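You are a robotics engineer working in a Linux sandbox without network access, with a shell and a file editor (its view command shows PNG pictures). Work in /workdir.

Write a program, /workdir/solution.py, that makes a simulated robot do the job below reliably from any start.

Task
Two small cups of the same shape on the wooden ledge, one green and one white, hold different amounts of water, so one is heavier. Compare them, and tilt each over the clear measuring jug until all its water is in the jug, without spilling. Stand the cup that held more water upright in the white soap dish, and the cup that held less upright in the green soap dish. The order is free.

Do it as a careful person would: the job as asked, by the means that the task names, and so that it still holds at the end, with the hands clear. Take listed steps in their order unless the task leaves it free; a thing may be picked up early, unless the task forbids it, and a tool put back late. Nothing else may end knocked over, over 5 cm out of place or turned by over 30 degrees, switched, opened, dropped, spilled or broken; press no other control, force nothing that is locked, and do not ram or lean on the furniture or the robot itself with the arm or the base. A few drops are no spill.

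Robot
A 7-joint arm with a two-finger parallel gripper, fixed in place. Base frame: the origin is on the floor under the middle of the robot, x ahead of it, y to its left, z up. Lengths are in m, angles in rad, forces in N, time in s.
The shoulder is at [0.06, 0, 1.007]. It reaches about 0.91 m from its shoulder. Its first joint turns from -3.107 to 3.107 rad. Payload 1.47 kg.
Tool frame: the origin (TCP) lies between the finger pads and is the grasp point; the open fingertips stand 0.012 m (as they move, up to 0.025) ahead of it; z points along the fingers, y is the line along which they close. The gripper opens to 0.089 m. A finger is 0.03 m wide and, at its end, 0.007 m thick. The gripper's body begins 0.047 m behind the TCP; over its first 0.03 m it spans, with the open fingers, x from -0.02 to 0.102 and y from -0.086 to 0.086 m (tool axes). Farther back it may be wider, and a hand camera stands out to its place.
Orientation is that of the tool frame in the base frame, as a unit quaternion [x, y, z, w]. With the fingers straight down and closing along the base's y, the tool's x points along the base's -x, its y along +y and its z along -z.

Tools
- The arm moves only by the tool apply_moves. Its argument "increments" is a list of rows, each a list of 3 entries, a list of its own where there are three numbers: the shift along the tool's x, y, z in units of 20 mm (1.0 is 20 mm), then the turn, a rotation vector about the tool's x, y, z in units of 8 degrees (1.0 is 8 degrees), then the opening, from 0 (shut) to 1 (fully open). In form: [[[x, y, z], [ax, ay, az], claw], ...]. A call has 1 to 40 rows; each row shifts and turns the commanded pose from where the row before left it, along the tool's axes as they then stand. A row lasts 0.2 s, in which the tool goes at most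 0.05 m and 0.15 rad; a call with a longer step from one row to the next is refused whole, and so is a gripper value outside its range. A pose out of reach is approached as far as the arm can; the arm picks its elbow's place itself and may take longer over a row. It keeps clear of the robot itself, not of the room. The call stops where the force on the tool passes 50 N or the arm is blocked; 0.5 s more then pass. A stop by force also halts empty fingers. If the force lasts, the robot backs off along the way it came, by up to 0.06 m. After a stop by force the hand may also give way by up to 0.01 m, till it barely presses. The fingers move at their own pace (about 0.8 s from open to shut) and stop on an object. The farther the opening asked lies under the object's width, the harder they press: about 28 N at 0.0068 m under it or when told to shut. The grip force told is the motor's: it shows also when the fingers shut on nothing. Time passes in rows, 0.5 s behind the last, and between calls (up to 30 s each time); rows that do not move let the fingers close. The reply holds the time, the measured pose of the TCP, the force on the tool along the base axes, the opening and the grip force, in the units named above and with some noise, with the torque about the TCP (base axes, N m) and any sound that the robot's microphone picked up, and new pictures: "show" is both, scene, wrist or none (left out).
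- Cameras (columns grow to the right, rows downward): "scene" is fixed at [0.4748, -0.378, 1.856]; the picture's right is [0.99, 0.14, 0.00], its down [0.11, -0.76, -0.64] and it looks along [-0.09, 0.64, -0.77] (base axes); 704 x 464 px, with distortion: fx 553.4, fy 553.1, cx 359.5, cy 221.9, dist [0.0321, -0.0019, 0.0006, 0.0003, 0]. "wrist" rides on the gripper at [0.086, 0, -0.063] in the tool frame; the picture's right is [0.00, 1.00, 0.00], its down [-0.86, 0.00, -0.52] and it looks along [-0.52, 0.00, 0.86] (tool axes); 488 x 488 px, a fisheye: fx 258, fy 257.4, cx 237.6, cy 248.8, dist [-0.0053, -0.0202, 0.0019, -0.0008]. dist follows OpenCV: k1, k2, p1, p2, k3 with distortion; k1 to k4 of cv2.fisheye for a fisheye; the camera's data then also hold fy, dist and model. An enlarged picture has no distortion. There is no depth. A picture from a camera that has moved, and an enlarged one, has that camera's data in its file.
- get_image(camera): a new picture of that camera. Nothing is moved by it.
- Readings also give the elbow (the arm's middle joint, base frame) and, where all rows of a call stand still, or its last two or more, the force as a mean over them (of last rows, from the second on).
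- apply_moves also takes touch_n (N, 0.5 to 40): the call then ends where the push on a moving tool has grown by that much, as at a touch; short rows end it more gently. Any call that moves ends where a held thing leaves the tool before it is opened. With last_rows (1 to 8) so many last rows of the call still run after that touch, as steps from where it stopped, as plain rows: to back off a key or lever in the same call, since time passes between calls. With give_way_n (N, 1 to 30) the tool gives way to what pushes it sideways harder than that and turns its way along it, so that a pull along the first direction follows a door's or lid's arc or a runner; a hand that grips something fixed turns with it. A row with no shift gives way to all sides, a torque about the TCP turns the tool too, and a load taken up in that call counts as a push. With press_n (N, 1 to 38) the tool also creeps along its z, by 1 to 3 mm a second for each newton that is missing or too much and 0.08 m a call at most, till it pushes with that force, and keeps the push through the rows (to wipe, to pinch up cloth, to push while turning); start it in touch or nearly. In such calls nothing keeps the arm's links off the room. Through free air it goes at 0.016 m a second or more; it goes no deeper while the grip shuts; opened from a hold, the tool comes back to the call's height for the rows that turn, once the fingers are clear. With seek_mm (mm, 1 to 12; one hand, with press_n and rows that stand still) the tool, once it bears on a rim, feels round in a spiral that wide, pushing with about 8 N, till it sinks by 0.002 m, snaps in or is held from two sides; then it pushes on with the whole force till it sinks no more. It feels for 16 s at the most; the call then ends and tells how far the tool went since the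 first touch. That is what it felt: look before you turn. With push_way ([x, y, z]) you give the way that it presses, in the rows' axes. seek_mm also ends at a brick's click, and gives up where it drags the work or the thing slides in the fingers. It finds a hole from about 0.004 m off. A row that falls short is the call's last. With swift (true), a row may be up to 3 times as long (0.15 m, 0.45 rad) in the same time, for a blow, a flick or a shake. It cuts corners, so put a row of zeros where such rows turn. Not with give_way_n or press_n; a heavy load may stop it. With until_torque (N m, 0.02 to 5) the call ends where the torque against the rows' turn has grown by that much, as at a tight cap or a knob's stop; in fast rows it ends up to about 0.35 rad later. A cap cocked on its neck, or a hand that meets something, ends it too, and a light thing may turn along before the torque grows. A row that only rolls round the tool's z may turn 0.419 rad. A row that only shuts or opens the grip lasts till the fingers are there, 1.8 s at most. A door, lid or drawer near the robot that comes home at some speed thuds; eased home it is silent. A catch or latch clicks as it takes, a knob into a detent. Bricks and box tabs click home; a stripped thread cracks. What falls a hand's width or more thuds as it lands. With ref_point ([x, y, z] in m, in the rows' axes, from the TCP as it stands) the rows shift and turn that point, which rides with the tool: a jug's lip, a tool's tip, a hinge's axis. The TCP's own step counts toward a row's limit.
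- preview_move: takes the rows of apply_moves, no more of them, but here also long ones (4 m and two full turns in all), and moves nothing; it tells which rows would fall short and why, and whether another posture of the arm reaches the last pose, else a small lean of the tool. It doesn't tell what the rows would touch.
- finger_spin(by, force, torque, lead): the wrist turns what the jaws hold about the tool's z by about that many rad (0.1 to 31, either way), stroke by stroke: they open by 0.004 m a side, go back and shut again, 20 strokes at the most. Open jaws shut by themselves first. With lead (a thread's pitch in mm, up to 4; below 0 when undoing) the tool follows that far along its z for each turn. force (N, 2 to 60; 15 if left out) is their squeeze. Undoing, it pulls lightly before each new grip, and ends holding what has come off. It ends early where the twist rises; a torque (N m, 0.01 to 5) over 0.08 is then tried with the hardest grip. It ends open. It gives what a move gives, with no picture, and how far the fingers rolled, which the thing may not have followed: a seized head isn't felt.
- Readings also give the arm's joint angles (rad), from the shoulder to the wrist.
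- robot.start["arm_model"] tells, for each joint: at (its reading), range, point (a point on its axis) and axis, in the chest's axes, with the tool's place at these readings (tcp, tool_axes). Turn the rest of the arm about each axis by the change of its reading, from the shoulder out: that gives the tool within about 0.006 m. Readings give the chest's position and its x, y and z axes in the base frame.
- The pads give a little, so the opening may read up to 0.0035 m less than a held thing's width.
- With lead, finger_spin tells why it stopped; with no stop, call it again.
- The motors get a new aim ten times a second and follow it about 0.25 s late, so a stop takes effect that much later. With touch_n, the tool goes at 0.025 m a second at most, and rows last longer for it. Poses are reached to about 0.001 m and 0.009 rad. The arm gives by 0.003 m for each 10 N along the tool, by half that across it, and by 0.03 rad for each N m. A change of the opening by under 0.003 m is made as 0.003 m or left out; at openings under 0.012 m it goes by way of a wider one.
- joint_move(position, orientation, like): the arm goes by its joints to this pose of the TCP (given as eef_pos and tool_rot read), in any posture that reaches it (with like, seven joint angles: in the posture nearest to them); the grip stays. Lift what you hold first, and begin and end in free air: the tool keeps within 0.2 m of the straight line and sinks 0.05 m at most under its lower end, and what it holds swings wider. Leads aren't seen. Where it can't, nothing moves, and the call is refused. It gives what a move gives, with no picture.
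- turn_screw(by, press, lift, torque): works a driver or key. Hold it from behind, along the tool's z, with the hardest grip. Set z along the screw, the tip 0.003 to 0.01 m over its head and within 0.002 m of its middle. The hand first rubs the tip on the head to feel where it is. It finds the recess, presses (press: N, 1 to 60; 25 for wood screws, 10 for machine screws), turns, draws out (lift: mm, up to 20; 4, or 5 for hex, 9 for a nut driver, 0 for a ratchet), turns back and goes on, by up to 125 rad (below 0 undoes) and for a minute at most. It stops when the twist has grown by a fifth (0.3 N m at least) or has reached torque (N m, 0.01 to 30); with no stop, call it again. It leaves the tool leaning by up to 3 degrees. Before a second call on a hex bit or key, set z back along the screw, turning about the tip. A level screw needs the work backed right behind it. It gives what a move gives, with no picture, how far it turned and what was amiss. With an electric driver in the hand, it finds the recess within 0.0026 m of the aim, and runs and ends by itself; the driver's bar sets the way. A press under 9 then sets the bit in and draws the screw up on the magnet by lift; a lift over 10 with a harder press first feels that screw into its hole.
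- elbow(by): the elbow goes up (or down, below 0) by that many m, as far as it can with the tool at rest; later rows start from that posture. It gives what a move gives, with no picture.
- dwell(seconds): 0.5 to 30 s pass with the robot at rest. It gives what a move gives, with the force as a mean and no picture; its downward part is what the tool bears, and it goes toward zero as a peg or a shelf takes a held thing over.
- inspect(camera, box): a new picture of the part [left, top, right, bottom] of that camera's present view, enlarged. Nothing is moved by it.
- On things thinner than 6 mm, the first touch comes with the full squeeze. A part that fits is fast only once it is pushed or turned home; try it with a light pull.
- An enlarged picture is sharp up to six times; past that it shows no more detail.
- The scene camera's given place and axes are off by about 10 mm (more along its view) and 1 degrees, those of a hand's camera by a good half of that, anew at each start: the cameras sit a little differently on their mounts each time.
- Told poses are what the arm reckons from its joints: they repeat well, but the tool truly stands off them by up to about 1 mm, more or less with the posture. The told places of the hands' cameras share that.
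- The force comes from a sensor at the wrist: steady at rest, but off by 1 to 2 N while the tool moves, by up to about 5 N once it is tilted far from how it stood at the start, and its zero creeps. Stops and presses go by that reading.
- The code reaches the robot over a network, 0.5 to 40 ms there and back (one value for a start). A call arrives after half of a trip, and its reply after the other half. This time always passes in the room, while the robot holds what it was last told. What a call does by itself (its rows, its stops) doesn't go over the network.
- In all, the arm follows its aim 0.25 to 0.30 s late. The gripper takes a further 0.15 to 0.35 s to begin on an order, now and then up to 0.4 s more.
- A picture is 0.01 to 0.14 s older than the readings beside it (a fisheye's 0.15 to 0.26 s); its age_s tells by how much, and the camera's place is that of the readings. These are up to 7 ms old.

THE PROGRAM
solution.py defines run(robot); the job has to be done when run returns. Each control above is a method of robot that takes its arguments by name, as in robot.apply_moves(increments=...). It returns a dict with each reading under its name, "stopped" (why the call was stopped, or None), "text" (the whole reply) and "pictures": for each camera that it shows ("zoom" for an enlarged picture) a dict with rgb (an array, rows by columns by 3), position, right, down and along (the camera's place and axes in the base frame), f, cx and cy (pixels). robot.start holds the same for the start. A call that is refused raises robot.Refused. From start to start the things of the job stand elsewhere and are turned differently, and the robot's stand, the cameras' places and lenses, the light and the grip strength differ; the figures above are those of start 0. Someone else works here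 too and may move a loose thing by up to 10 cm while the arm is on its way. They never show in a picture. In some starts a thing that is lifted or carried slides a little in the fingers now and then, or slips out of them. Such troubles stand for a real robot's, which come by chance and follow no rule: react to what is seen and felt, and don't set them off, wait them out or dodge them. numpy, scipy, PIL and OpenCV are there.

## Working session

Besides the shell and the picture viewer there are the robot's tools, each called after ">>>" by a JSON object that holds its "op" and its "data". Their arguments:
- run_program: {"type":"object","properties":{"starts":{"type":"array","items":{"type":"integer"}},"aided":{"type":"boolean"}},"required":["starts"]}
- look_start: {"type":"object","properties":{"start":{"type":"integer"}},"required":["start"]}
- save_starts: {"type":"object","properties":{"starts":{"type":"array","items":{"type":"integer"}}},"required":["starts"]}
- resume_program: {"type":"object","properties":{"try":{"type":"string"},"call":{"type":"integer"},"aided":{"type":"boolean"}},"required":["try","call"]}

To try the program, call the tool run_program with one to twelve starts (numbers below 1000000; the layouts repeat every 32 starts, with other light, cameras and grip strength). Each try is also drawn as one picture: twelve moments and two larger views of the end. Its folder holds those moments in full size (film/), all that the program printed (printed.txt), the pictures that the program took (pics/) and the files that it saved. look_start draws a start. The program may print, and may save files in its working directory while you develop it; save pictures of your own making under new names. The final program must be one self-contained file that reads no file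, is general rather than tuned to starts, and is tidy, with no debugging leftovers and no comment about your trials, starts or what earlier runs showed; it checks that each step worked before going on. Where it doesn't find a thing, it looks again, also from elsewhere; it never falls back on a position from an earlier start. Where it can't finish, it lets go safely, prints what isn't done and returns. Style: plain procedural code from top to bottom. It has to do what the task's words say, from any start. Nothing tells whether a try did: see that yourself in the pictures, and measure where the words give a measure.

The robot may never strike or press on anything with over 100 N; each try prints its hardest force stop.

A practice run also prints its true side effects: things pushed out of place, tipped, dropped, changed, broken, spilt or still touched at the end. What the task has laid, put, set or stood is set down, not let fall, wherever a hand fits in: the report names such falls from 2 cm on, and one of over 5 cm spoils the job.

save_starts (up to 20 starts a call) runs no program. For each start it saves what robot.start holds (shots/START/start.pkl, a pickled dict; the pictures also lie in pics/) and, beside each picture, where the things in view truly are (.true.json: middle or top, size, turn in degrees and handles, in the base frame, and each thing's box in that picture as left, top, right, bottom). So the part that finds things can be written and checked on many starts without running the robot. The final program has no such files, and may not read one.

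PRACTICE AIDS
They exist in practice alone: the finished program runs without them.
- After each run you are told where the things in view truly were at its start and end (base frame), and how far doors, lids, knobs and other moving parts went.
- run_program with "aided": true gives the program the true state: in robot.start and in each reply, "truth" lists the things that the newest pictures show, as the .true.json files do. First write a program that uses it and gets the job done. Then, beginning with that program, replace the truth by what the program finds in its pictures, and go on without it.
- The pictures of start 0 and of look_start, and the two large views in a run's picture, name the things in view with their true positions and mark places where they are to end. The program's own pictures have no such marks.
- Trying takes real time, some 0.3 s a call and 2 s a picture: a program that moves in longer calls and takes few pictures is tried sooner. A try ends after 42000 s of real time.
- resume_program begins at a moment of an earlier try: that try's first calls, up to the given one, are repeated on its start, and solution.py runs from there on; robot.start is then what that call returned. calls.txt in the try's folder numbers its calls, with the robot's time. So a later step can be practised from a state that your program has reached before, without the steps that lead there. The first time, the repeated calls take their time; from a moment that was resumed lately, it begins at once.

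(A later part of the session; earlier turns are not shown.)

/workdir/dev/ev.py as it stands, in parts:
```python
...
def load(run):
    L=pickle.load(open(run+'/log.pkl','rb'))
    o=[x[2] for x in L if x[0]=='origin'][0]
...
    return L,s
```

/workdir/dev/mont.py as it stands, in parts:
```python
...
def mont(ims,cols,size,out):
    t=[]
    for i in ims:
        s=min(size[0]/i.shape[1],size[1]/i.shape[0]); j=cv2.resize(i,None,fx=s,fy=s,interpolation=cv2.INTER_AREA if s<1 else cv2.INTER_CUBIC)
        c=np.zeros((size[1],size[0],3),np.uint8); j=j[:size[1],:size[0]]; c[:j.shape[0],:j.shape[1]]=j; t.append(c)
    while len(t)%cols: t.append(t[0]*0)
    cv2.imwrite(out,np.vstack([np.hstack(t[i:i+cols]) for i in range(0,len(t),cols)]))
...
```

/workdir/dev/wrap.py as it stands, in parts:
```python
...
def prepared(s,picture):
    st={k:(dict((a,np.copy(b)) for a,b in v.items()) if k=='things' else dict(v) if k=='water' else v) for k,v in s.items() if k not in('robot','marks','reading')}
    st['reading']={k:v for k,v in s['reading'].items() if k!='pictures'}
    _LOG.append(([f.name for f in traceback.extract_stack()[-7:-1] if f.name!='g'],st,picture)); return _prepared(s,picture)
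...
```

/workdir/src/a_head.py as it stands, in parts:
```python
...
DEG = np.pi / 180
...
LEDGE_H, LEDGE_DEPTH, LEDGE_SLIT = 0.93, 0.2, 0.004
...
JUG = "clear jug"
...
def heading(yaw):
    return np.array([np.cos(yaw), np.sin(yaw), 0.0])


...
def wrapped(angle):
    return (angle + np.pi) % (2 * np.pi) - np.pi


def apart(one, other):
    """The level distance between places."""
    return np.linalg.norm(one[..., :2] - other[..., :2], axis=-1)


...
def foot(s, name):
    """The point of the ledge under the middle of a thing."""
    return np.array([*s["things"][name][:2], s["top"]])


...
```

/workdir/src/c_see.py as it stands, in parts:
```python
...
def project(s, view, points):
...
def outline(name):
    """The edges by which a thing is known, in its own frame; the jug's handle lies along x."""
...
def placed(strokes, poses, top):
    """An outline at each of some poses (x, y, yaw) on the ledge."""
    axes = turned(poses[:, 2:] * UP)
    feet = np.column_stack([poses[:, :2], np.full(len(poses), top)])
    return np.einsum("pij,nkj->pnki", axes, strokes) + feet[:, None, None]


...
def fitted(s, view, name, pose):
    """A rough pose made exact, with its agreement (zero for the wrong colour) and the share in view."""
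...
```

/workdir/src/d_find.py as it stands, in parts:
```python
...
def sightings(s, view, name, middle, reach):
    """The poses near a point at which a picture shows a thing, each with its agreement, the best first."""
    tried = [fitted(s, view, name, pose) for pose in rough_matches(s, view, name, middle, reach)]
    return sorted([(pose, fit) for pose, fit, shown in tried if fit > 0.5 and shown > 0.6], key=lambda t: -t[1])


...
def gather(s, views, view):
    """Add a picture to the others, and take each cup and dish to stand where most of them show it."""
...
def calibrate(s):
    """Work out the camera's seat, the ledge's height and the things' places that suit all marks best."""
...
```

>>> {"op": "run_program", "data": {"starts": [1,4,9,10,11,13,14,16,17,18,19]}}

```text
start 1: the program ran to its end; ended at 231 s after 91 calls; force stops 0; side effects: none; picture: runs/014_start1/film.png
truly, at the start (base frame, m): candle cup middle [0.537, 0.098, 0.956], turned -146.0 degrees; measuring jug middle [0.481, 0.276, 1.002], turned 137.0 degrees; soap dish middle [0.643, 0.064, 0.941], turned 45.0 degrees; candle cup middle [0.354, 0.374, 0.956], turned -73.0 degrees; soap dish middle [0.267, 0.481, 0.941], turned 61.0 degrees
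truly, at the end (base frame, m): candle cup middle [0.644, 0.064, 0.96], turned -165.0 degrees; measuring jug middle [0.481, 0.276, 1.002], turned 137.0 degrees; soap dish middle [0.643, 0.064, 0.941], turned 45.0 degrees; candle cup middle [0.267, 0.48, 0.96], turned 22.0 degrees; soap dish middle [0.267, 0.481, 0.941], turned 61.0 degrees; toilet roll middle [0.127, 0.52, 1.172], turned -25.0 degrees; toilet roll middle [0.13, 0.547, 1.075], turned 25.0 degrees; air freshener can middle [0.219, 0.593, 1.075], turned 105.0 degrees; toilet roll middle [0.117, 0.552, 0.978], turned -15.0 degrees; tall pillar candle middle [0.137, 0.667, 1.025], turned 45.0 degrees
green cup: 28 mm of water, white cup: 13 mm of water
The green cup is emptied into the jug and stands in the white dish.
The white cup is emptied into the jug and stands in the green dish.

start 4: the program ran to its end; ended at 225 s after 89 calls; force stops 0; side effects: none; picture: runs/014_start4/film.png
truly, at the start (base frame, m): candle cup middle [0.552, 0.127, 0.956], turned 45.0 degrees; measuring jug middle [0.465, 0.254, 1.002], turned 157.0 degrees; soap dish middle [0.643, 0.064, 0.941], turned 45.0 degrees; candle cup middle [0.351, 0.379, 0.956], turned 12.0 degrees; soap dish middle [0.269, 0.438, 0.941], turned 45.0 degrees; toilet roll middle [0.127, 0.52, 1.172], turned -25.0 degrees; toilet roll middle [0.13, 0.547, 1.075], turned 25.0 degrees; air freshener can middle [0.219, 0.593, 1.075], turned 105.0 degrees
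truly, at the end (base frame, m): candle cup middle [0.642, 0.064, 0.96], turned -16.0 degrees; measuring jug middle [0.465, 0.254, 1.002], turned 157.0 degrees; soap dish middle [0.643, 0.064, 0.941], turned 45.0 degrees; candle cup middle [0.268, 0.437, 0.96], turned 78.0 degrees; soap dish middle [0.269, 0.438, 0.941], turned 45.0 degrees; toilet roll middle [0.127, 0.52, 1.172], turned -25.0 degrees; toilet roll middle [0.13, 0.547, 1.075], turned 25.0 degrees; air freshener can middle [0.219, 0.593, 1.075], turned 105.0 degrees; toilet roll middle [0.117, 0.552, 0.978], turned -15.0 degrees; tall pillar candle middle [0.137, 0.667, 1.025], turned 45.0 degrees
green cup: 24 mm of water, white cup: 15 mm of water
The green cup is emptied into the jug and stands in the white dish.
The white cup is emptied into the jug and stands in the green dish.

start 9: the program ran to its end; ended at 220 s after 87 calls; force stops 0; side effects: none; picture: runs/014_start9/film.png
truly, at the start (base frame, m): candle cup middle [0.585, 0.169, 0.956], turned 148.0 degrees; measuring jug middle [0.429, 0.237, 1.002], turned 148.0 degrees; soap dish middle [0.649, 0.095, 0.941], turned -143.0 degrees; candle cup middle [0.344, 0.397, 0.956], turned -89.0 degrees; soap dish middle [0.229, 0.438, 0.941], turned 24.0 degrees; toilet roll middle [0.115, 0.532, 1.172], turned -25.0 degrees; toilet roll middle [0.117, 0.559, 1.075], turned 25.0 degrees
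truly, at the end (base frame, m): candle cup middle [0.649, 0.094, 0.96], turned 92.0 degrees; measuring jug middle [0.429, 0.237, 1.002], turned 148.0 degrees; soap dish middle [0.649, 0.095, 0.941], turned -143.0 degrees; candle cup middle [0.23, 0.436, 0.96], turned -32.0 degrees; soap dish middle [0.229, 0.438, 0.941], turned 24.0 degrees; toilet roll middle [0.115, 0.532, 1.172], turned -25.0 degrees; toilet roll middle [0.117, 0.559, 1.075], turned 25.0 degrees; air freshener can middle [0.207, 0.605, 1.075], turned 105.0 degrees; toilet roll middle [0.105, 0.564, 0.978], turned -15.0 degrees; tall pillar candle middle [0.125, 0.679, 1.025], turned 45.0 degrees
green cup: 25 mm of water, white cup: 15 mm of water
The green cup is emptied into the jug and stands in the white dish.
The white cup is emptied into the jug and stands in the green dish.

start 10: the program ran to its end; ended at 230 s after 92 calls; force stops 0; side effects: none; picture: runs/014_start10/film.png
truly, at the start (base frame, m): candle cup middle [0.559, 0.078, 0.956], turned 145.0 degrees; measuring jug middle [0.481, 0.21, 1.002], turned 21.0 degrees; soap dish middle [0.679, 0.028, 0.941], turned 45.0 degrees; candle cup middle [0.351, 0.278, 0.956], turned -59.0 degrees; soap dish middle [0.287, 0.378, 0.941], turned -159.0 degrees
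truly, at the end (base frame, m): candle cup middle [0.678, 0.027, 0.96], turned 95.0 degrees; measuring jug middle [0.481, 0.21, 1.002], turned 21.0 degrees; soap dish middle [0.679, 0.028, 0.941], turned 45.0 degrees; candle cup middle [0.287, 0.376, 0.96], turned 11.0 degrees; soap dish middle [0.287, 0.378, 0.941], turned -159.0 degrees; toilet roll middle [0.162, 0.484, 1.172], turned -25.0 degrees; toilet roll middle [0.165, 0.511, 1.075], turned 25.0 degrees; air freshener can middle [0.254, 0.558, 1.075], turned 105.0 degrees; toilet roll middle [0.152, 0.517, 0.978], turned -15.0 degrees; tall pillar candle middle [0.172, 0.631, 1.025], turned 45.0 degrees
green cup: 26 mm of water, white cup: 16 mm of water
The green cup is emptied into the jug and stands in the white dish.
The white cup is emptied into the jug and stands in the green dish.

start 11: the program ran to its end; ended at 229 s after 91 calls; force stops 0; side effects: none; picture: runs/014_start11/film.png
truly, at the start (base frame, m): candle cup middle [0.567, 0.175, 0.956], turned 161.0 degrees; measuring jug middle [0.48, 0.269, 1.002], turned 37.0 degrees; soap dish middle [0.648, 0.098, 0.941], turned 54.0 degrees; candle cup middle [0.335, 0.373, 0.956], turned -36.0 degrees; soap dish middle [0.246, 0.426, 0.941], turned -126.0 degrees
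truly, at the end (base frame, m): candle cup middle [0.647, 0.098, 0.96], turned 107.0 degrees; measuring jug middle [0.451, 0.262, 1.002], turned 38.0 degrees; soap dish middle [0.648, 0.098, 0.941], turned 54.0 degrees; candle cup middle [0.246, 0.424, 0.96], turned 3.0 degrees; soap dish middle [0.246, 0.426, 0.941], turned -126.0 degrees; toilet roll middle [0.127, 0.52, 1.172], turned -25.0 degrees; toilet roll middle [0.129, 0.547, 1.075], turned 25.0 degrees; air freshener can middle [0.218, 0.593, 1.075], turned 105.0 degrees; toilet roll middle [0.117, 0.552, 0.978], turned -15.0 degrees; tall pillar candle middle [0.136, 0.667, 1.025], turned 45.0 degrees
green cup: 29 mm of water, white cup: 15 mm of water
The green cup is emptied into the jug and stands in the white dish.
The white cup is emptied into the jug and stands in the green dish.

start 13: the program ran to its end; ended at 233 s after 91 calls; force stops 0; side effects: none; picture: runs/014_start13/film.png
truly, at the start (base frame, m): candle cup middle [0.607, 0.133, 0.956], turned -83.0 degrees; measuring jug middle [0.483, 0.239, 1.002], turned 135.0 degrees; soap dish middle [0.704, 0.077, 0.941], turned 59.0 degrees; candle cup middle [0.366, 0.313, 0.956], turned 45.0 degrees; soap dish middle [0.32, 0.423, 0.941], turned -151.0 degrees
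truly, at the end (base frame, m): candle cup middle [0.704, 0.076, 0.96], turned -144.0 degrees; measuring jug middle [0.483, 0.239, 1.002], turned 135.0 degrees; soap dish middle [0.704, 0.077, 0.941], turned 59.0 degrees; candle cup middle [0.319, 0.422, 0.96], turned 115.0 degrees; soap dish middle [0.32, 0.423, 0.941], turned -151.0 degrees; toilet roll middle [0.153, 0.494, 1.172], turned -25.0 degrees; air freshener can middle [0.245, 0.567, 1.075], turned 105.0 degrees; toilet roll middle [0.156, 0.52, 1.075], turned 25.0 degrees; toilet roll middle [0.143, 0.526, 0.978], turned -15.0 degrees; tall pillar candle middle [0.163, 0.641, 1.025], turned 45.0 degrees
green cup: 23 mm of water, white cup: 12 mm of water
The green cup is emptied into the jug and stands in the white dish.
The white cup is emptied into the jug and stands in the green dish.

start 14: the program ran to its end; ended at 285 s after 114 calls; force stops 0; side effects: none; picture: runs/014_start14/film.png
truly, at the start (base frame, m): candle cup middle [0.554, 0.144, 0.956], turned -28.0 degrees; measuring jug middle [0.492, 0.3, 1.002], turned 135.0 degrees; soap dish middle [0.692, 0.119, 0.941], turned -163.0 degrees; candle cup middle [0.403, 0.416, 0.956], turned 86.0 degrees; soap dish middle [0.299, 0.53, 0.941], turned -125.0 degrees
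truly, at the end (base frame, m): candle cup middle [0.69, 0.12, 0.96], turned -61.0 degrees; measuring jug middle [0.563, 0.264, 1.002], turned 135.0 degrees; soap dish middle [0.692, 0.119, 0.941], turned -163.0 degrees; candle cup middle [0.298, 0.529, 0.96], turned -156.0 degrees; soap dish middle [0.299, 0.53, 0.941], turned -125.0 degrees; toilet roll middle [0.162, 0.555, 1.172], turned -25.0 degrees; air freshener can middle [0.254, 0.629, 1.075], turned 105.0 degrees; toilet roll middle [0.165, 0.582, 1.075], turned 25.0 degrees; toilet roll middle [0.152, 0.588, 0.978], turned -15.0 degrees; tall pillar candle middle [0.172, 0.702, 1.025], turned 45.0 degrees
green cup: 24 mm of water, white cup: 16 mm of water
The white cup is no longer in the fingers.
The green cup is emptied into the jug and stands in the white dish.
The white cup is emptied into the jug and stands in the green dish.

start 16: the program ran to its end; ended at 230 s after 90 calls; force stops 0; side effects: none; picture: runs/014_start16/film.png
truly, at the start (base frame, m): candle cup middle [0.576, 0.148, 0.956], turned -18.0 degrees; measuring jug middle [0.467, 0.288, 1.002], turned 36.0 degrees; soap dish middle [0.71, 0.137, 0.941], turned 35.0 degrees; candle cup middle [0.364, 0.386, 0.956], turned 45.0 degrees; soap dish middle [0.262, 0.5, 0.941], turned 66.0 degrees
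truly, at the end (base frame, m): candle cup middle [0.709, 0.135, 0.96], turned -27.0 degrees; measuring jug middle [0.467, 0.288, 1.002], turned 36.0 degrees; soap dish middle [0.71, 0.137, 0.941], turned 35.0 degrees; candle cup middle [0.262, 0.5, 0.96], turned 165.0 degrees; soap dish middle [0.262, 0.5, 0.941], turned 66.0 degrees; toilet roll middle [0.151, 0.566, 1.172], turned -25.0 degrees; toilet roll middle [0.154, 0.593, 1.075], turned 25.0 degrees; air freshener can middle [0.243, 0.64, 1.075], turned 105.0 degrees; toilet roll middle [0.141, 0.599, 0.978], turned -15.0 degrees; tall pillar candle middle [0.161, 0.713, 1.025], turned 45.0 degrees
green cup: 24 mm of water, white cup: 15 mm of water
The green cup is emptied into the jug and stands in the white dish.
The white cup is emptied into the jug and stands in the green dish.

start 17: the program ran to its end; ended at 223 s after 89 calls; force stops 0; side effects: none; picture: runs/014_start17/film.png
truly, at the start (base frame, m): candle cup middle [0.585, 0.187, 0.956], turned 135.0 degrees; measuring jug middle [0.426, 0.283, 1.002], turned -143.0 degrees; soap dish middle [0.598, 0.051, 0.941], turned -131.0 degrees; candle cup middle [0.334, 0.383, 0.956], turned -26.0 degrees; soap dish middle [0.253, 0.464, 0.941], turned 70.0 degrees; toilet roll middle [0.127, 0.52, 1.172], turned -25.0 degrees; toilet roll middle [0.13, 0.547, 1.075], turned 25.0 degrees; air freshener can middle [0.219, 0.593, 1.075], turned 105.0 degrees; toilet roll middle [0.117, 0.552, 0.978], turned -15.0 degrees; white hand towel middle [-0.092, 0.65, 1.317], its own corners [[-0.137, 0.597, 1.156], [-0.118, 0.605, 0.986], [-0.145, 0.728, 1.305], [-0.087, 0.65, 1.695]], 10% lying open; tall pillar candle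 middle [0.137, 0.667, 1.025], turned 45.0 degrees
truly, at the end (base frame, m): candle cup middle [0.598, 0.052, 0.96], turned 81.0 degrees; measuring jug middle [0.426, 0.283, 1.002], turned -143.0 degrees; soap dish middle [0.598, 0.051, 0.941], turned -131.0 degrees; candle cup middle [0.253, 0.463, 0.96], turned 80.0 degrees; soap dish middle [0.253, 0.464, 0.941], turned 70.0 degrees; toilet roll middle [0.127, 0.52, 1.172], turned -25.0 degrees; toilet roll middle [0.13, 0.547, 1.075], turned 25.0 degrees; air freshener can middle [0.219, 0.593, 1.075], turned 105.0 degrees; toilet roll middle [0.117, 0.552, 0.978], turned -15.0 degrees; tall pillar candle middle [0.137, 0.667, 1.025], turned 45.0 degrees; white hand towel middle [-0.092, 0.65, 1.317], its own corners [[-0.137, 0.597, 1.156], [-0.118, 0.605, 0.986], [-0.145, 0.728, 1.305], [-0.087, 0.65, 1.695]], 10% lying open
green cup: 27 mm of water, white cup: 16 mm of water
The green cup is emptied into the jug and stands in the white dish.
The white cup is emptied into the jug and stands in the green dish.

start 18: the program ran to its end; ended at 226 s after 89 calls; force stops 0; side effects: none; picture: runs/014_start18/film.png
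truly, at the start (base frame, m): candle cup middle [0.491, 0.144, 0.956], turned -105.0 degrees; measuring jug middle [0.428, 0.293, 1.002], turned -154.0 degrees; soap dish middle [0.608, 0.099, 0.941], turned 45.0 degrees; candle cup middle [0.311, 0.417, 0.956], turned -72.0 degrees; soap dish middle [0.202, 0.455, 0.941], turned -137.0 degrees; toilet roll middle [0.091, 0.555, 1.172], turned -25.0 degrees
truly, at the end (base frame, m): candle cup middle [0.607, 0.1, 0.96], turned -129.0 degrees; measuring jug middle [0.428, 0.293, 1.002], turned -154.0 degrees; soap dish middle [0.608, 0.099, 0.941], turned 45.0 degrees; candle cup middle [0.202, 0.454, 0.96], turned -32.0 degrees; soap dish middle [0.202, 0.455, 0.941], turned -137.0 degrees; toilet roll middle [0.091, 0.555, 1.172], turned -25.0 degrees; toilet roll middle [0.094, 0.582, 1.075], turned 25.0 degrees; air freshener can middle [0.183, 0.629, 1.075], turned 105.0 degrees; toilet roll middle [0.081, 0.588, 0.978], turned -15.0 degrees; tall pillar candle middle [0.101, 0.702, 1.025], turned 45.0 degrees
green cup: 27 mm of water, white cup: 12 mm of water
The green cup is emptied into the jug and stands in the white dish.
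The white cup is emptied into the jug and stands in the green dish.

start 19: the program ran to its end; ended at 225 s after 90 calls; force stops 0; side effects: none; picture: runs/014_start19/film.png
truly, at the start (base frame, m): candle cup middle [0.544, 0.072, 0.956], turned 38.0 degrees; measuring jug middle [0.487, 0.234, 1.002], turned 39.0 degrees; soap dish middle [0.672, 0.078, 0.941], turned 45.0 degrees; candle cup middle [0.396, 0.329, 0.956], turned 76.0 degrees; soap dish middle [0.267, 0.413, 0.941], turned -94.0 degrees; toilet roll middle [0.12, 0.526, 1.172], turned -25.0 degrees
truly, at the end (base frame, m): candle cup middle [0.67, 0.076, 0.96], turned 9.0 degrees; measuring jug middle [0.487, 0.234, 1.002], turned 39.0 degrees; soap dish middle [0.672, 0.078, 0.941], turned 45.0 degrees; candle cup middle [0.269, 0.411, 0.96], turned 161.0 degrees; soap dish middle [0.267, 0.413, 0.941], turned -94.0 degrees; toilet roll middle [0.12, 0.526, 1.172], turned -25.0 degrees; toilet roll middle [0.123, 0.553, 1.075], turned 25.0 degrees; air freshener can middle [0.212, 0.6, 1.075], turned 105.0 degrees; toilet roll middle [0.11, 0.559, 0.978], turned -15.0 degrees
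green cup: 25 mm of water, white cup: 16 mm of water
The green cup is emptied into the jug and stands in the white dish.
The white cup is emptied into the jug and stands in the green dish.
```

```bash
cd /workdir && python dev/sum.py 014 10; cut -c1-200 runs/014_start14/out.txt | grep -v "fit_cup\|water_depth"
```

```text
014_start1 fits {'cup': 0.77, 'jug': 0.8, 'dish': 0.83} rim 0.5864 gaps [0.015, 0.016] pitch 44 44 44 44 46 44 45 45 depth 13 12 -1 -0 28 27 -1 0 touch 11.7 11.5 unw 1
014_start4 fits {'cup': 0.73, 'jug': 0.71, 'dish': 0.82} rim 0.4994 gaps [0.025, 0.021] pitch 46 44 44 46 45 44 45 46 depth 12 14 -1 None 23 24 -1 -0 touch 12.1 12.3 unw 1
014_start9 fits {'cup': 0.75, 'jug': 0.71, 'dish': 0.83} rim 0.5417 gaps [0.03, 0.022] pitch 42 44 44 46 44 44 44 47 depth 14 14 -0 0 26 26 -1 -0 touch 13.1 11.4 unw 0
014_start10 fits {'cup': 0.79, 'jug': 0.68, 'dish': 0.85} rim 0.6162 gaps [0.06, 0.02] pitch 44 44 45 45 44 44 44 45 depth 16 16 -0 -0 26 26 -1 -0 touch 11.5 11.8 unw 2
014_start11 fits {'cup': 0.69, 'jug': 0.65, 'dish': 0.82} rim 0.4055 gaps [0.032, 0.019] pitch 44 47 52 53 45 46 46 46 depth 16 16 0 None 30 29 -1 -1 touch 11.5 11.4 unw 1
014_start13 fits {'cup': 0.77, 'jug': 0.76, 'dish': 0.82} rim 0.5922 gaps [0.03, 0.021] pitch 44 44 45 45 44 44 45 45 depth 13 12 -0 -0 22 22 -1 -1 touch 11.4 11.5 unw 1
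014_start14 fits {'cup': 0.7, 'jug': 0.65, 'dish': 0.79} rim 0.3716 gaps [0.017, 0.014] pitch 44 43 43 44 47 45 45 45 46 depth 14 14 14 -1 0 24 24 -2 -0 touch 11. 11.3 unw 4
      SHORT 91.6 [ -0.6   0.1 -59.2] stopped in row 12: the held thing left the tool; the commanded pose is now the measured on 0.0439 [-0.2, -0.3, -0.3]
      < pick_up  False
      < still_there ({},clear jug) False ([0.501 0.294 2.196],0.03453,0.3478261)
014_start16 fits {'cup': 0.82, 'jug': 0.79, 'dish': 0.86} rim 0.6015 gaps [0.038, 0.02] pitch 44 44 45 45 44 45 45 44 depth 15 15 -0 0 24 24 -1 -0 touch 11.7 11.7 unw 0
014_start17 fits {'cup': 0.77, 'jug': 0.79, 'dish': 0.85} rim 0.5399 gaps [0.021, 0.021] pitch 44 44 45 45 43 44 45 45 depth 16 16 -1 -0 26 27 -1 -1 touch 11.3 11.7 unw 1
014_start18 fits {'cup': 0.69, 'jug': 0.89, 'dish': 0.85} rim 0.5463 gaps [0.023, 0.019] pitch 44 44 45 45 44 44 44 44 depth 13 12 -0 -0 26 28 -1 -0 touch 10.9 11.8 unw 0
014_start19 fits {'cup': 0.77, 'jug': 0.79, 'dish': 0.81} rim 0.5955 gaps [0.038, 0.02] pitch 43 43 45 45 45 45 45 47 depth 16 16 -0 -0 24 24 -1 -0 touch 11.8 12.2 unw 1
 > survey () t 0.0
   UNWIND [-0.822, -0.304, 1.028, 1.267, 0.4, 1.778, -0.428] -> [0.578, -0.117, -0.003, 1.29, 0.047, 1.707, -0.192] None
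 < survey  True mount [-0.7 -1.2  7.7  4.5 -1.  -2.8] top 0.9294 wall 0.661 facing 45.4 {'green c': '[0.555 0.147 0.   ]', 'white c': '[0.403 0.418 0.   ]', 'green d': '[0.297 0.531 0.967]', 'white d'
 > hover_over (green cup) t 45.4
   > find (clear jug,green cup) t 45.4
   < find  True  {'green c': '[0.555 0.147 0.   ]', 'white c': '[0.403 0.418 0.   ]', 'green d': '[0.297 0.531 0.967]', 'white d': '[0.69  0.121 0.318]', 'clear j': '[0.501 0.292 2.363]'}
   < freest_yaw ([0.555 0.147 0.975],0.7854,0.07654,green cup) 0.7932 yaw 0 gaps [0.139 0.039]
   < still_there ({},green cup) True ([0.554 0.145 0.   ],0.8175,1.0)
 < hover_over  True mount [-1.8 -3.1  8.5  0.2  1.  -2.6] top 0.9293 wall 0.661 facing 45.4
 > hover_over (white cup) t 62.0
   > find (clear jug,white cup) t 65.8
   < find  True  {'green c': '[0.555 0.146 0.   ]', 'white c': '[0.403 0.418 0.   ]', 'green d': '[0.297 0.53  0.967]', 'white d': '[0.69  0.121 0.318]', 'clear j': '[0.501 0.292 2.363]'}
   < freest_yaw ([0.403 0.418 0.975],0.7854,0.07654,white cup) -0.254 yaw -60 gaps [0.026 0.014]
   < still_there ({},white cup) True ([0.404 0.416 0.   ],0.6976,1.0)
 < hover_over  True mount [-3.  -2.4  6.7 -0.4  3.4 -2.3] top 0.9311 wall 0.661 facing 45.4
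 > serve (white cup,green dish) t 80.9
   > pick_up (white cup) t 80.9
     < still_there ({},white cup) True ([0.404 0.417 0.   ],0.7994,0.8982747)
     SHORT 91.6 [ -0.6   0.1 -59.2] stopped in row 12: the held thing left the tool; the commanded pose is now the measured on 0.0439 [-0.2, -0.3, -0.3] 
   < pick_up  False 
   > pick_up (white cup) t 93.6
     > hover_over (white cup) t 93.6
       > find (clear jug,white cup) t 93.6
       < find  True  {'green c': '[0.553 0.146 0.   ]', 'white c': '[0.399 0.39  0.   ]', 'green d': '[0.297 0.53  0.967]', 'white d': '[0.689 0.121 0.318]', 'clear j': '[0.501 0.292 2.363]'}
       < freest_yaw ([0.399 0.39  0.977],0.7854,0.07654,white cup) -0.4286 yaw -70 gaps [0.038 0.02 ]
       < still_there ({},white cup) True ([0.401 0.391 0.   ],0.7222,1.0)
     < hover_over  True mount [-3.  -2.4  6.7 -0.4  3.4 -2.3] top 0.9311 wall 0.661 facing 45.4
     < still_there ({},white cup) True ([0.402 0.391 0.   ],0.805,0.9130452)
     < check_grip (white cup) ({},0.0145) held [ 4.7 -3.8] 44.1
   < pick_up  True 
   > pour (white cup) t 123.5
     < freest_pour (white cup) (-0.7776,0,0.007) way -90 gaps [0.029 0.021]
     < check_grip (white cup) ({},0.0145) held [ 4.6 -4. ] 43.8
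     < still_there ({},clear jug) False ([0.501 0.294 2.196],0.03453,0.3478261)
     > find (clear jug) t 128.1
     < find  True  {'green c': '[0.553 0.146 0.   ]', 'white c': '[0.401 0.391 0.   ]', 'green d': '[0.297 0.53  0.967]', 'white d': '[0.689 0.121 0.318]', 'clear j': '[0.573 0.256 0.6  ]'}
     < freest_pour (white cup) (2.364,-0.1396,0.014) way 90 gaps [0.018 0.016]
     < check_grip (white cup) ({},0.014) held [ 4.4 -3.8] 43.7
     < still_there ({},clear jug) True ([0.573 0.253 0.405],0.6663,0.39092222)
     < check_grip (white cup) ({},-0.001) held [ 4.5 -4. ] 44.3
   < pour  True 
   > put_in (white cup,green dish) t 161.2
     < freest_yaw ([0.297 0.53  0.981],0.773,0.0712,white cup) 1.579 yaw 45 gaps [0.027 0.022]
     < check_grip (white cup) ({},0) held [ 4.  -6.2] 47.5
     < still_there ({},green dish) True ([0.298 0.528 0.984],0.7915,0.2361111)
     > set_down (white cup,[0.297 0.53  0.935]) t 174.9
       SHORT 180.6 [ 0.6 -0.3 11. ] stopped in row 13: the force on the tool changed by as much as was asked; the commanded po 0.0549 [0.1, 0.0, 0.2] 
     < set_down  True 
   < put_in  True 
   > stands_in (white cup,green dish) t 187.3
     > find (green dish,white cup) t 187.3
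     < find  True  {'green c': '[0.553 0.146 0.   ]', 'white c': '[0.297 0.53  0.   ]', 'green d': '[0.297 0.53  0.967]', 'white d': '[0.689 0.121 0.318]', 'clear j': '[0.573 0.256 0.6  ]'}
   < stands_in  True 
 < serve  True 
 > serve (green cup,white dish) t 191.2
   > pick_up (green cup) t 191.2
     > hover_over (green cup) t 191.2
       > find (clear jug,green cup) t 191.2
       < find  True  {'green c': '[0.553 0.146 0.   ]', 'white c': '[0.297 0.53  0.   ]', 'green d': '[0.297 0.53  0.967]', 'white d': '[0.689 0.121 0.318]', 'clear j': '[0.573 0.256 0.6  ]'}
       < freest_yaw ([0.553 0.146 0.977],0.7854,0.07654,green cup) 1.317 yaw 30 gaps [0.127 0.028]
       UNWIND [1.351, -0.337, -1.159, 1.857, 0.45, 1.11, -1.299] -> [1.353, -0.335, -1.161, 1.857, 0.45, 1.11, -1.299] None
       < still_there ({},green cup) True ([0.552 0.146 0.   ],0.8343,1.0)
     < hover_over  True mount [-1.3 -1.8  8.   2.2  0.6 -1.8] top 0.9296 wall 0.661 facing 45.4
     < still_there ({},green cup) True ([0.554 0.145 0.   ],0.8297,0.8834839)
     < check_grip (green cup) ({},0.0245) held [ 4.3 -4.8] 45.4
   < pick_up  True 
   > pour (green cup) t 220.9
     < freest_pour (green cup) (2.364,-0.1396,0.014) way 90 gaps [0.017 0.016]
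     < check_grip (green cup) ({},0.0245) held [ 4.3 -4.9] 45.2
     < still_there ({},clear jug) True ([0.573 0.254 0.489],0.6451,0.4719557)
     < check_grip (green cup) ({},-0.0015) held [ 4.5 -4.4] 45.7
   < pour  True 
   > put_in (green cup,white dish) t 240.0
     < freest_yaw ([0.69  0.121 0.98 ],0.7968,0.0712,green cup) 0.7932 yaw 0 gaps [0.062 0.049]
     UNWIND [2.037, -0.672, -1.571, 1.625, -0.375, 0.805, -0.426] -> [-0.59, 0.185, 0.723, 1.62, 0.487, 0.831, -0.941] None
     < check_grip (green cup) ({},-0.0005) held [ 3.4 -4.8] 46.2
     < still_there ({},white dish) True ([0.691 0.119 0.307],0.8942,0.25)
     > set_down (green cup,[0.69  0.121 0.934]) t 257.5
       SHORT 263.3 [-0.1  0.1 11.3] stopped in row 13: the force on the tool changed by as much as was asked; the commanded po 0.0568 [-0.1, 0.1, 0.2] 
     < set_down  True 
   < put_in  True 
   > stands_in (green cup,white dish) t 269.8
     > find (white dish,green cup) t 269.8
     < find  True  {'green c': '[0.69  0.121 0.   ]', 'white c': '[0.297 0.53  0.   ]', 'green d': '[0.298 0.53  0.967]', 'white d': '[0.69  0.121 0.318]', 'clear j': '[0.573 0.256 0.6  ]'}
   < stands_in  True 
 < serve  True 
 > stands_in (green cup,white dish) t 273.1
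   > find (white dish,green cup) t 273.1
   < find  True  {'green c': '[0.69  0.121 0.   ]', 'white c': '[0.297 0.53  0.   ]', 'green d': '[0.298 0.53  0.967]', 'white d': '[0.69  0.121 0.318]', 'clear j': '[0.573 0.256 0.6  ]'}
 < stands_in  True 
 > stands_in (white cup,green dish) t 275.9
   > find (green dish,white cup) t 275.9
     UNWIND [-0.38, -0.384, 1.028, 1.382, 0.375, 1.506, -0.049] -> [0.972, -0.134, 0.079, 1.398, -0.098, 1.452, 0.25] None
   < find  True  {'green c': '[0.69  0.121 0.   ]', 'white c': '[0.297 0.53  0.   ]', 'green d': '[0.298 0.53  0.967]', 'white d': '[0.69  0.121 0.318]', 'clear j': '[0.573 0.256 0.6  ]'}
 < stands_in  True 
 cpu 40.840780847
```

View /workdir/runs/014_start14/film.png

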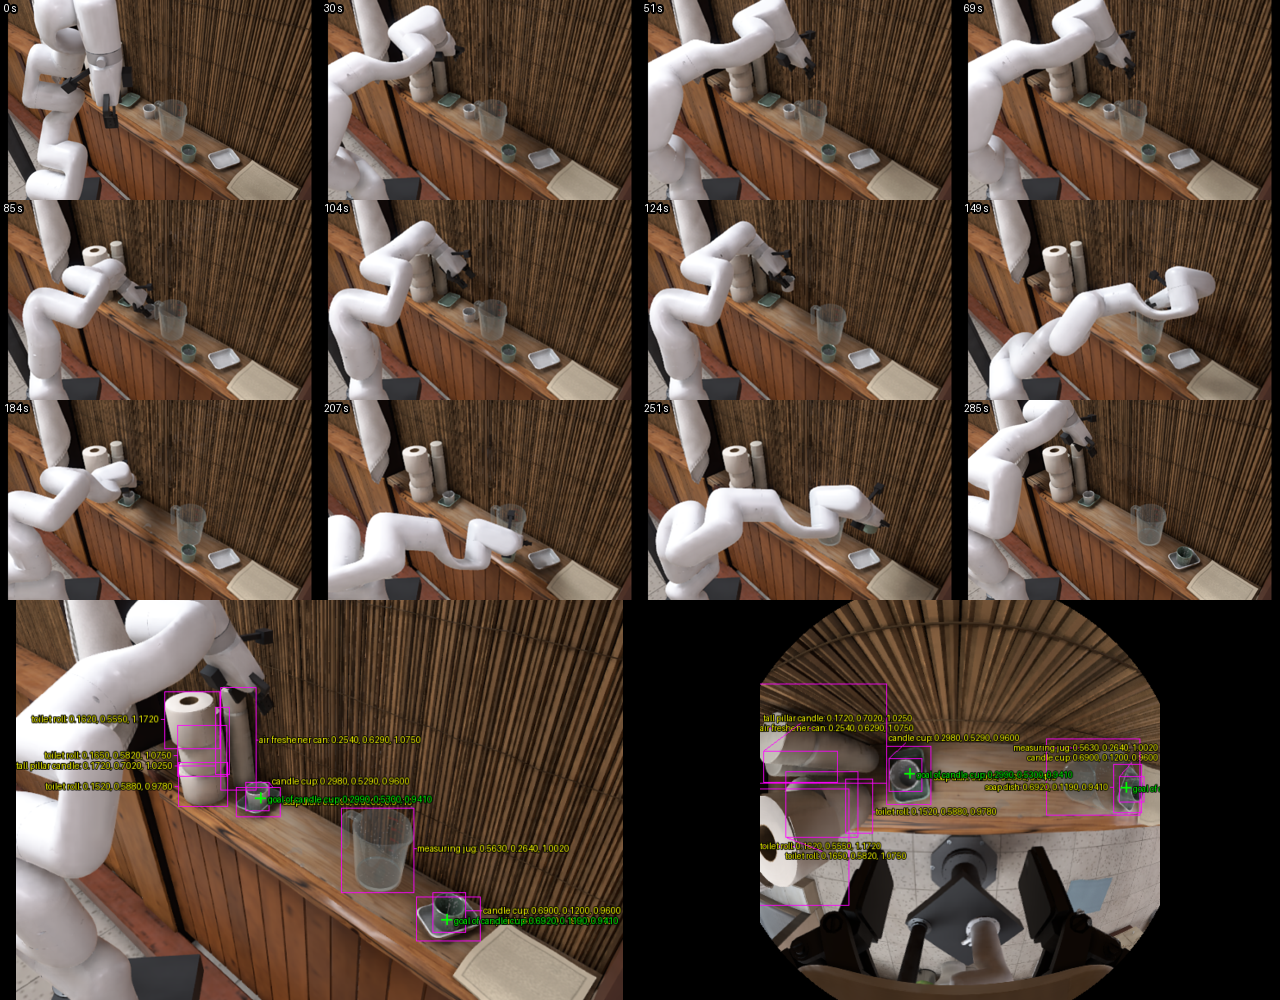

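```bash
cd /workdir && cut -c1-220 runs/014_start11/out.txt | grep -v "fit_cup\|water_depth" | sed -n 1,50p; cat dev/ev.py dev/mont.py; ls runs/014_start11
```

```text
 > survey () t 0.0
 < survey  True mount [-3.  -1.7  8.2 -2.   3.9  2.5] top 0.9295 wall 0.610 facing 45.4 {'green c': '[0.568 0.176 0.   ]', 'white c': '[0.334 0.373 0.   ]', 'white d': '[0.647 0.098 0.949]', 'green d': '[0.245 0.423 0.96
 > hover_over (green cup) t 42.0
   > find (clear jug,green cup) t 42.0
   < find  True  {'green c': '[0.568 0.176 0.   ]', 'white c': '[0.334 0.373 0.   ]', 'white d': '[0.647 0.098 0.949]', 'green d': '[0.245 0.423 0.96 ]', 'clear j': '[0.468 0.26  0.646]'}
   < freest_yaw ([0.568 0.176 0.976],0.7854,0.07654,green cup) 1.84 yaw 60 gaps [0.032 0.03 ]
   < still_there ({},green cup) True ([0.568 0.177 0.   ],0.8593,1.0)
 < hover_over  True mount [-3.4 -2.2  8.2 -2.6  4.6  2.4] top 0.9291 wall 0.610 facing 45.4
 > hover_over (white cup) t 59.2
   > find (clear jug,white cup) t 63.0
   < find  True  {'green c': '[0.568 0.176 0.   ]', 'white c': '[0.334 0.373 0.   ]', 'white d': '[0.647 0.099 0.949]', 'green d': '[0.245 0.424 0.96 ]', 'clear j': '[0.439 0.253 0.667]'}
   < freest_yaw ([0.334 0.373 0.975],0.7854,0.07654,white cup) 0.4441 yaw -20 gaps [0.074 0.041]
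   UNWIND [0.178, -0.714, 0.703, 2.297, 0.169, 0.695, 0.384] -> [0.543, -0.571, 0.436, 2.297, -0.239, 0.698, 0.682] None
   < still_there ({},white cup) True ([0.334 0.372 0.   ],0.6871,1.0)
 < hover_over  True mount [-3.7 -2.2  7.8 -3.   5.2  2.9] top 0.9296 wall 0.610 facing 45.4
 > serve (white cup,green dish) t 80.0
   > pick_up (white cup) t 80.0
     < still_there ({},white cup) True ([0.335 0.373 0.   ],0.8247,0.8968099)
     < check_grip (white cup) ({},0.0155) held [ 3.8 -3.6] 44.4
   < pick_up  True 
   > pour (white cup) t 92.7
     < freest_pour (white cup) (-0.7776,0,0) way -90 gaps [0.043 0.021]
     < check_grip (white cup) ({},0.0155) held [ 3.2 -4.2] 47.1
     < still_there ({},clear jug) True ([0.439 0.254 0.667],0.7978,0.47972572)
     < check_grip (white cup) ({},0) held [ 1.5 -4.4] 52.4
   < pour  True 
   > put_in (white cup,green dish) t 112.2
     < freest_yaw ([0.245 0.424 0.98 ],0.9144,0.0712,white cup) 1.23 yaw 25 gaps [0.094 0.046]
     < check_grip (white cup) ({},None) held [-0.3 -5.6] 53.3
     < still_there ({},green dish) True ([0.245 0.425 0.932],0.8205,0.37764487)
     > set_down (white cup,[0.245 0.424 0.934]) t 127.1
       SHORT 132.6 [-0.7 -0.6 11.5] stopped in row 13: the force on the tool changed by as much as was asked; the commanded po 0.0547 [-0.9, 0.0, 0.0] 
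     < set_down  True 
   < put_in  True 
   > stands_in (white cup,green dish) t 138.9
     > find (green dish,white cup) t 138.9
     < find  True  {'green c': '[0.568 0.176 0.   ]', 'white c': '[0.245 0.424 0.   ]', 'white d': '[0.647 0.099 0.949]', 'green d': '[0.245 0.424 0.96 ]', 'clear j': '[0.439 0.253 0.667]'}
   < stands_in  True 
 < serve  True 
 > serve (green cup,white dish) t 142.2
   > pick_up (green cup) t 142.2
     > hover_over (green cup) t 142.2
       > find (clear jug,green cup) t 142.2
       < find  True  {'green c': '[0.568 0.176 0.   ]', 'white c': '[0.245 0.424 0.   ]', 'white d': '[0.647 0.099 0.949]', 'green d': '[0.245 0.424 0.96 ]', 'clear j': '[0.439 0.253 0.667]'}
       < freest_yaw ([0.568 0.176 0.976],0.7854,0.07654,green cup) 1.317 yaw 30 gaps [0.044 0.033]
       < still_there ({},green cup) True ([0.567 0.176 0.   ],0.8446,1.0)
     < hover_over  True mount [-3.9 -2.9  8.5 -4.3  5.2  2.1] top 0.9289 wall 0.610 facing 45.4
     < still_there ({},green cup) True ([0.567 0.177 0.   ],0.8329,0.89713544)
     < check_grip (green cup) ({},0.0295) held [ 2.9 -5.1] 45.6
   < pick_up  True 
import pickle,glob,time,sys,os
for f in sorted(glob.glob('/workdir/src/[a-d]_*.py')): exec(open(f).read())
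np.set_printoptions(precision=3,suppress=True,linewidth=220)
RUNS=sorted(glob.glob('/workdir/runs/00[89]_start*'),key=lambda r:int(r.split('start')[-1]))
def load(run):
    L=pickle.load(open(run+'/log.pkl','rb'))
    o=[x[2] for x in L if x[0]=='origin'][0]
    s=dict(reading=L[0][1],claw=1,held=None,top=0.93,shoulder=np.array([0.06,0,1.007]),mount=np.zeros(6),wall=None,facing=o[2],origin=o,cast=0)
    v=prepared(s,L[0][1]['pictures']['wrist']); s['grey']=np.median(v['tones'][v['free']>0],axis=0); s['things']={}; s['marks']={}
    return L,s
import cv2,numpy as np,sys
def mont(ims,cols,size,out):
    t=[]
    for i in ims:
        s=min(size[0]/i.shape[1],size[1]/i.shape[0]); j=cv2.resize(i,None,fx=s,fy=s,interpolation=cv2.INTER_AREA if s<1 else cv2.INTER_CUBIC)
        c=np.zeros((size[1],size[0],3),np.uint8); j=j[:size[1],:size[0]]; c[:j.shape[0],:j.shape[1]]=j; t.append(c)
    while len(t)%cols: t.append(t[0]*0)
    cv2.imwrite(out,np.vstack([np.hstack(t[i:i+cols]) for i in range(0,len(t),cols)]))
if __name__=='__main__':
    mont([cv2.imread(f) for f in sys.argv[5:]],int(sys.argv[2]),(int(sys.argv[3]),int(sys.argv[4])),sys.argv[1])
calls.txt
film
film.png
log.pkl
out.txt
pics
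printed.txt
solution.py
```

```bash
cd /workdir && ls shots | tr '\n' ' '; ls shots/0 shots/0/pics; cat runs/014_start11/printed.txt; python - <<'E'
import json,glob
for k in range(20):
    for f in glob.glob(f'/workdir/shots/{k}/**/*scene.true.json',recursive=True):
        T=json.load(open(f))
        T=T if isinstance(T,list) else T.get('things',T)
        print(k,[ (t.get('centre') or t.get('middle'),t.get('turn')) for t in T if 'jug' in t['name']])
E
```

```text
0 1 10 11 12 13 14 15 16 17 18 19 2 3 4 5 6 7 8 9 shots/0:
pics
start.pkl

shots/0/pics:
000_scene.json
000_scene.png
000_scene.true.json
000_wrist.json
000_wrist.png
000_wrist.true.json
green cup: 29 mm of water, white cup: 15 mm of water
The green cup is emptied into the jug and stands in the white dish.
The white cup is emptied into the jug and stands in the green dish.
0 [([0.45, 0.268, 1.002], None)]
1 [([0.481, 0.276, 1.002], None)]
2 [([0.422, 0.195, 1.002], None)]
3 [([0.456, 0.265, 1.002], None)]
4 [([0.465, 0.254, 1.002], None)]
5 [([0.486, -0.252, 1.002], None)]
6 [([0.514, 0.308, 1.002], None)]
7 [([0.457, 0.247, 1.002], None)]
8 [([0.476, -0.252, 1.002], None)]
9 [([0.429, 0.237, 1.002], None)]
10 [([0.481, 0.21, 1.002], None)]
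11 [([0.48, 0.269, 1.002], None)]
12 [([0.279, -0.411, 1.002], None)]
13 [([0.483, 0.239, 1.002], None)]
14 [([0.492, 0.3, 1.002], None)]
15 [([0.513, 0.348, 1.002], None)]
16 [([0.467, 0.288, 1.002], None)]
17 [([0.426, 0.283, 1.002], None)]
18 [([0.428, 0.293, 1.002], None)]
19 [([0.487, 0.234, 1.002], None)]
```

```bash
cd /workdir && head -c 700 shots/0/pics/000_scene.true.json; cat > dev/j1.py <<'E'
import pickle,glob,json,sys
for f in sorted(glob.glob('/workdir/src/[a-d]_*.py')): exec(open(f).read())
np.set_printoptions(precision=3,suppress=True,linewidth=220)
MOVED={11:(0.451,0.262,38),14:(0.563,0.264,135)}
def truths(k):
    T=json.load(open(f'/workdir/shots/{k%32}/pics/000_scene.true.json'))
    T=T if isinstance(T,list) else T.get('things',T)
    t=[t for t in T if 'jug' in t['name']][0]
    key=[x for x in t if 'turn' in x or 'yaw' in x][0]
    out=[(*t['centre'][:2],t[key])]+([MOVED[k]] if k in MOVED else [])
    return [np.array([x-0.014*np.cos(a*DEG),y-0.014*np.sin(a*DEG),a*DEG]) for x,y,a in out]
def entries(pat):
    for run in sorted(glob.glob('/workdir/runs/%s_start*'%pat),key=lambda r:int(r.split('start')[-1])):
        k=int(run.split('start')[-1])
        yield k,run,pickle.load(open(run+'/log.pkl','rb'))
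if __name__=='__main__':
  for k,run,L in entries('01[34]'):
    T=truths(k); out=[]
    for i,(stack,s,pic) in enumerate(L):
        if 'find' not in stack: continue
        s['marks']={}
        v=prepared(s,pic)
        got=sightings(s,v,JUG,v['position'],0.13)
        if got:
            p,fit=got[0]; t=min(T,key=lambda t:apart(t,p))
            out.append('%d%s:%.2f/%.0f/%.0f'%(i,'H' if s['held'] is not None else '',fit,apart(t,p)*1000,wrapped(p[2]-t[2])/DEG))
    print(k,*out)
E
python dev/j1.py
```

```text
{"time_s": 0.0, "things": [{"name": "candle cup", "centre": [0.53, 0.132, 0.956], "size": [0.06, 0.06, 0.053], "yaw": 104.0, "tilt": 0, "foot_top_z": [0.93, 0.983], "box": [409, 311, 443, 353]}, {"name": "measuring jug", "centre": [0.45, 0.268, 1.002], "size": [0.173, 0.12, 0.145], "yaw": -147.0, "tilt": 0, "foot_top_z": [0.93, 1.075], "handles": [[0.383, 0.224, 1.01]], "box": [345, 203, 432, 293]}, {"name": "soap dish", "centre": [0.643, 0.064, 0.941], "size": [0.11, 0.078, 0.022], "yaw": 45.0, "tilt": 0, "foot_top_z": [0.93, 0.952], "box": [454, 346, 525, 411]}, {"name": "candle cup", "centre": [0.368, 0.384, 0.956], "size": [0.06, 0.06, 0.053], "yaw": 162.0, "tilt": 0, "foot_top_z": [0.930 6:0.81/1/-0 9:0.80/1/0 22:0.80/1/-0
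1 6:0.84/1/0 9:0.83/0/0 22:0.83/1/1
2 6:0.75/0/0 9:0.75/0/0 22:0.75/1/0
3 6:0.82/3/-1 9:0.82/2/-1 22:0.82/1/0
4 6:0.78/1/0 9:0.78/1/0 22:0.78/0/0
5 6:0.80/1/0 9:0.80/1/0 22:0.80/2/0
6 6:0.80/1/0 9:0.80/1/0 22:0.80/1/-0 26:0.78/1/0 44:0.80/1/-0
7 6:0.75/1/-1 9:0.75/1/-1 22:0.75/1/-1
9 6:0.70/2/1 9:0.71/1/0 22:0.71/1/0
10 6:0.72/2/1 9:0.73/1/1 22:0.72/2/1
11 6:0.83/1/1 9:0.69/1/0 22:0.74/1/-0
12 6:0.75/2/-1 9:0.74/3/0 22:0.75/2/0
13 6:0.82/1/0 9:0.81/1/0 22:0.80/1/0
14 6:0.80/2/0 9:0.81/2/0 13:0.81/2/0 22H:0.77/2/-101 30:0.81/2/0 42:0.78/1/0 43:0.78/1/1
15 6:0.77/3/0 9:0.78/2/-1 22:0.77/3/-1
16 6:0.75/0/0 9:0.75/1/0 22:0.75/0/0
17 6:0.76/1/0 9:0.78/2/0 22:0.76/1/-0
18 6:0.81/1/-0 9:0.82/1/-0 22:0.81/1/-0
19 6:0.77/2/-1 9:0.76/1/-1 22:0.74/1/-1
```

```bash
cd /workdir && cat > dev/j2.py <<'E'
exec(open('/workdir/dev/j1.py').read().split("if __name__")[0])
sys.path.insert(0,'/workdir/dev'); from mont import mont
L=pickle.load(open('/workdir/runs/014_start14/log.pkl','rb'))
ims=[]
for i in (20,22,23):
    stack,s,pic=L[i]; s['marks']={}
    v=prepared(s,pic); im=cv2.resize(pic['rgb'][...,::-1].copy(),None,fx=1,fy=1)
    t=truths(14)[1]
    for p in project(s,v,placed(outline(JUG),t[None],s['top']))[0,::3,0]: cv2.circle(im,np.round(p).astype(int).tolist(),0,(0,0,255),-1)
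    ims.append(im)
    print(i,stack,fitted(s,v,JUG,t),sightings(s,v,JUG,v['position'],0.13))
mont(ims,3,(488,488),'/tmp/j.png')
E
python dev/j2.py
```

```text
20 ['serve', 'pour', 'check_grip', 'close_up'] (array([0.574, 0.255, 2.356]), np.float64(0.4089717205706799), np.float32(0.5326087)) []
22 ['serve', 'pour', 'find', 'look'] (array([0.573, 0.254, 2.356]), np.float64(0.7553203378666362), np.float32(0.6121349)) [(array([0.573, 0.256, 0.6  ]), np.float64(0.7724609847877509))]
23 ['serve', 'pour', 'check_grip', 'look'] (array([0.573, 0.254, 2.367]), np.float64(0.7918227979884473), np.float32(0.5410156)) []
```

View /tmp/j.png

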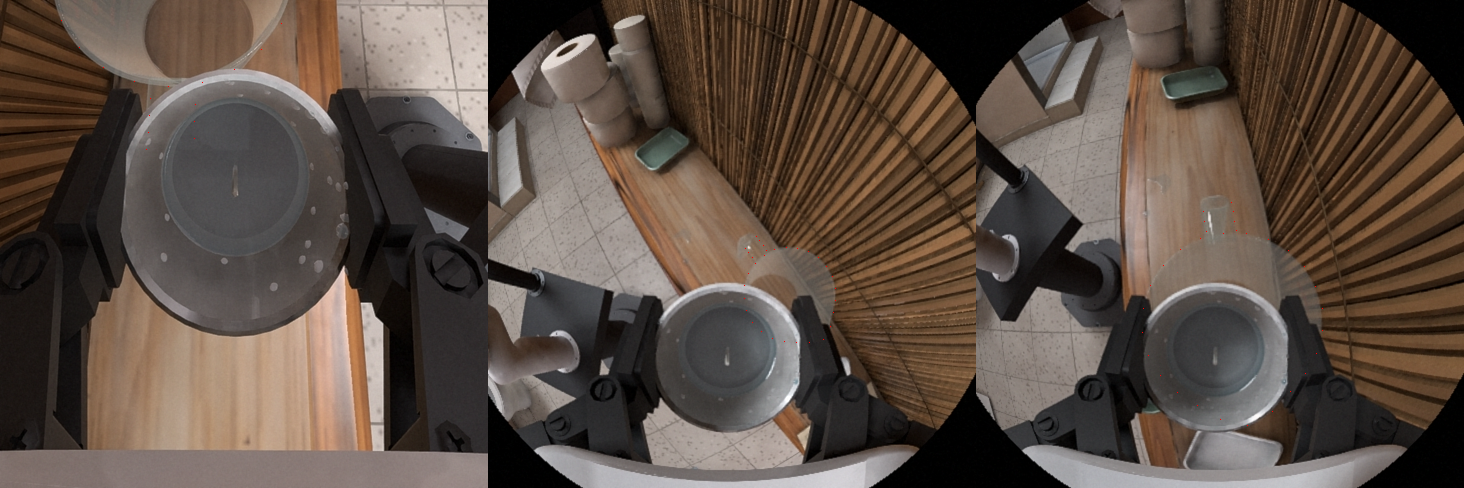

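```bash
cd /workdir && cp -r src src_v14 && cat > dev/c1.py <<'E'
exec(open('/workdir/dev/j1.py').read().split("if __name__")[0])
import copy
rng=np.random.default_rng(0)
def calibrate2(s):
    names = list(s["marks"])
    usual = np.concatenate([np.zeros(6), [LEDGE_H], *[s["things"][name][:2] for name in names]])
    spread = np.array([0.005, 0.005, 0.01] + [0.6 * DEG] * 3 + [0.004] * (1 + 2 * len(names)))
    def misses(values):
        scaled = usual + spread * values
        s["mount"], s["top"] = scaled[:6], scaled[6]
        out = [values[:7]]
        for name, place in zip(names, scaled[7:].reshape(-1, 2)):
            s["things"][name] = np.array([*place, s["things"][name][2]])
            out += [np.ravel(project(s, view, foot(s, name) + offsets) - pixels) / view["f"] / 0.002
                    for view, offsets, pixels in s["marks"][name]]
        return np.concatenate(out)
    values=np.zeros(len(usual))
    for loss,sc in (("soft_l1",1),("cauchy",2)):
        values=optimize.least_squares(misses, values, loss=loss,f_scale=sc).x
    return misses(values)
for k,run,L in entries('014'):
    if k>13: break
    views=[]; S=dict(things={},marks={})
    for stack,s,pic in L:
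        if 'survey' not in stack: break
        s['grey']=L[2][1]['grey']; s.update(S)
        gather(s,views,prepared(s,pic))
    calibrate(s); base=np.r_[s['mount'],s['top']]
    r=calibrate2(s); base2=np.r_[s['mount'],s['top']]
    print(k,'base',((base-[0,0,0,0,0,0,.93])*1000).round(1),'diff2',((base2-base)*1000).round(1),'res',np.abs(r[7:]).max().round(1),{n:len(m) for n,m in s['marks'].items()})
    E=[[],[]]
    for t in range(12):
        name=list(s['marks'])[t%4]; a=rng.uniform(0,6.28); d=rng.uniform(0.015,0.04)*heading(a)
        for j,cal in enumerate((calibrate,calibrate2)):
            q=dict(s,things=copy.deepcopy(s['things']),marks={n:list(m) for n,m in s['marks'].items()})
            m=q['marks'][name]; c=1+t%(len(m)-1)
            for i in range(c):
                v,o,p=m[i]; m[i]=(v,o,p+project(s,v,foot(s,name)+d+o)-project(s,v,foot(s,name)+o))
            cal(q); E[j].append(np.abs(np.r_[q['mount'],q['top']]-base)*1000)
    print('   l1',np.max(E[0],0).round(1),'cauchy',np.max(E[1],0).round(1))
E
python dev/c1.py
```

```text
Traceback (most recent call last):
  File "/workdir/dev/c1.py", line 28, in <module>
    calibrate(s); base=np.r_[s['mount'],s['top']]
    ~~~~~~~~~^^^
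  File "<string>", line 30, in calibrate
KeyError: 'marks'
```

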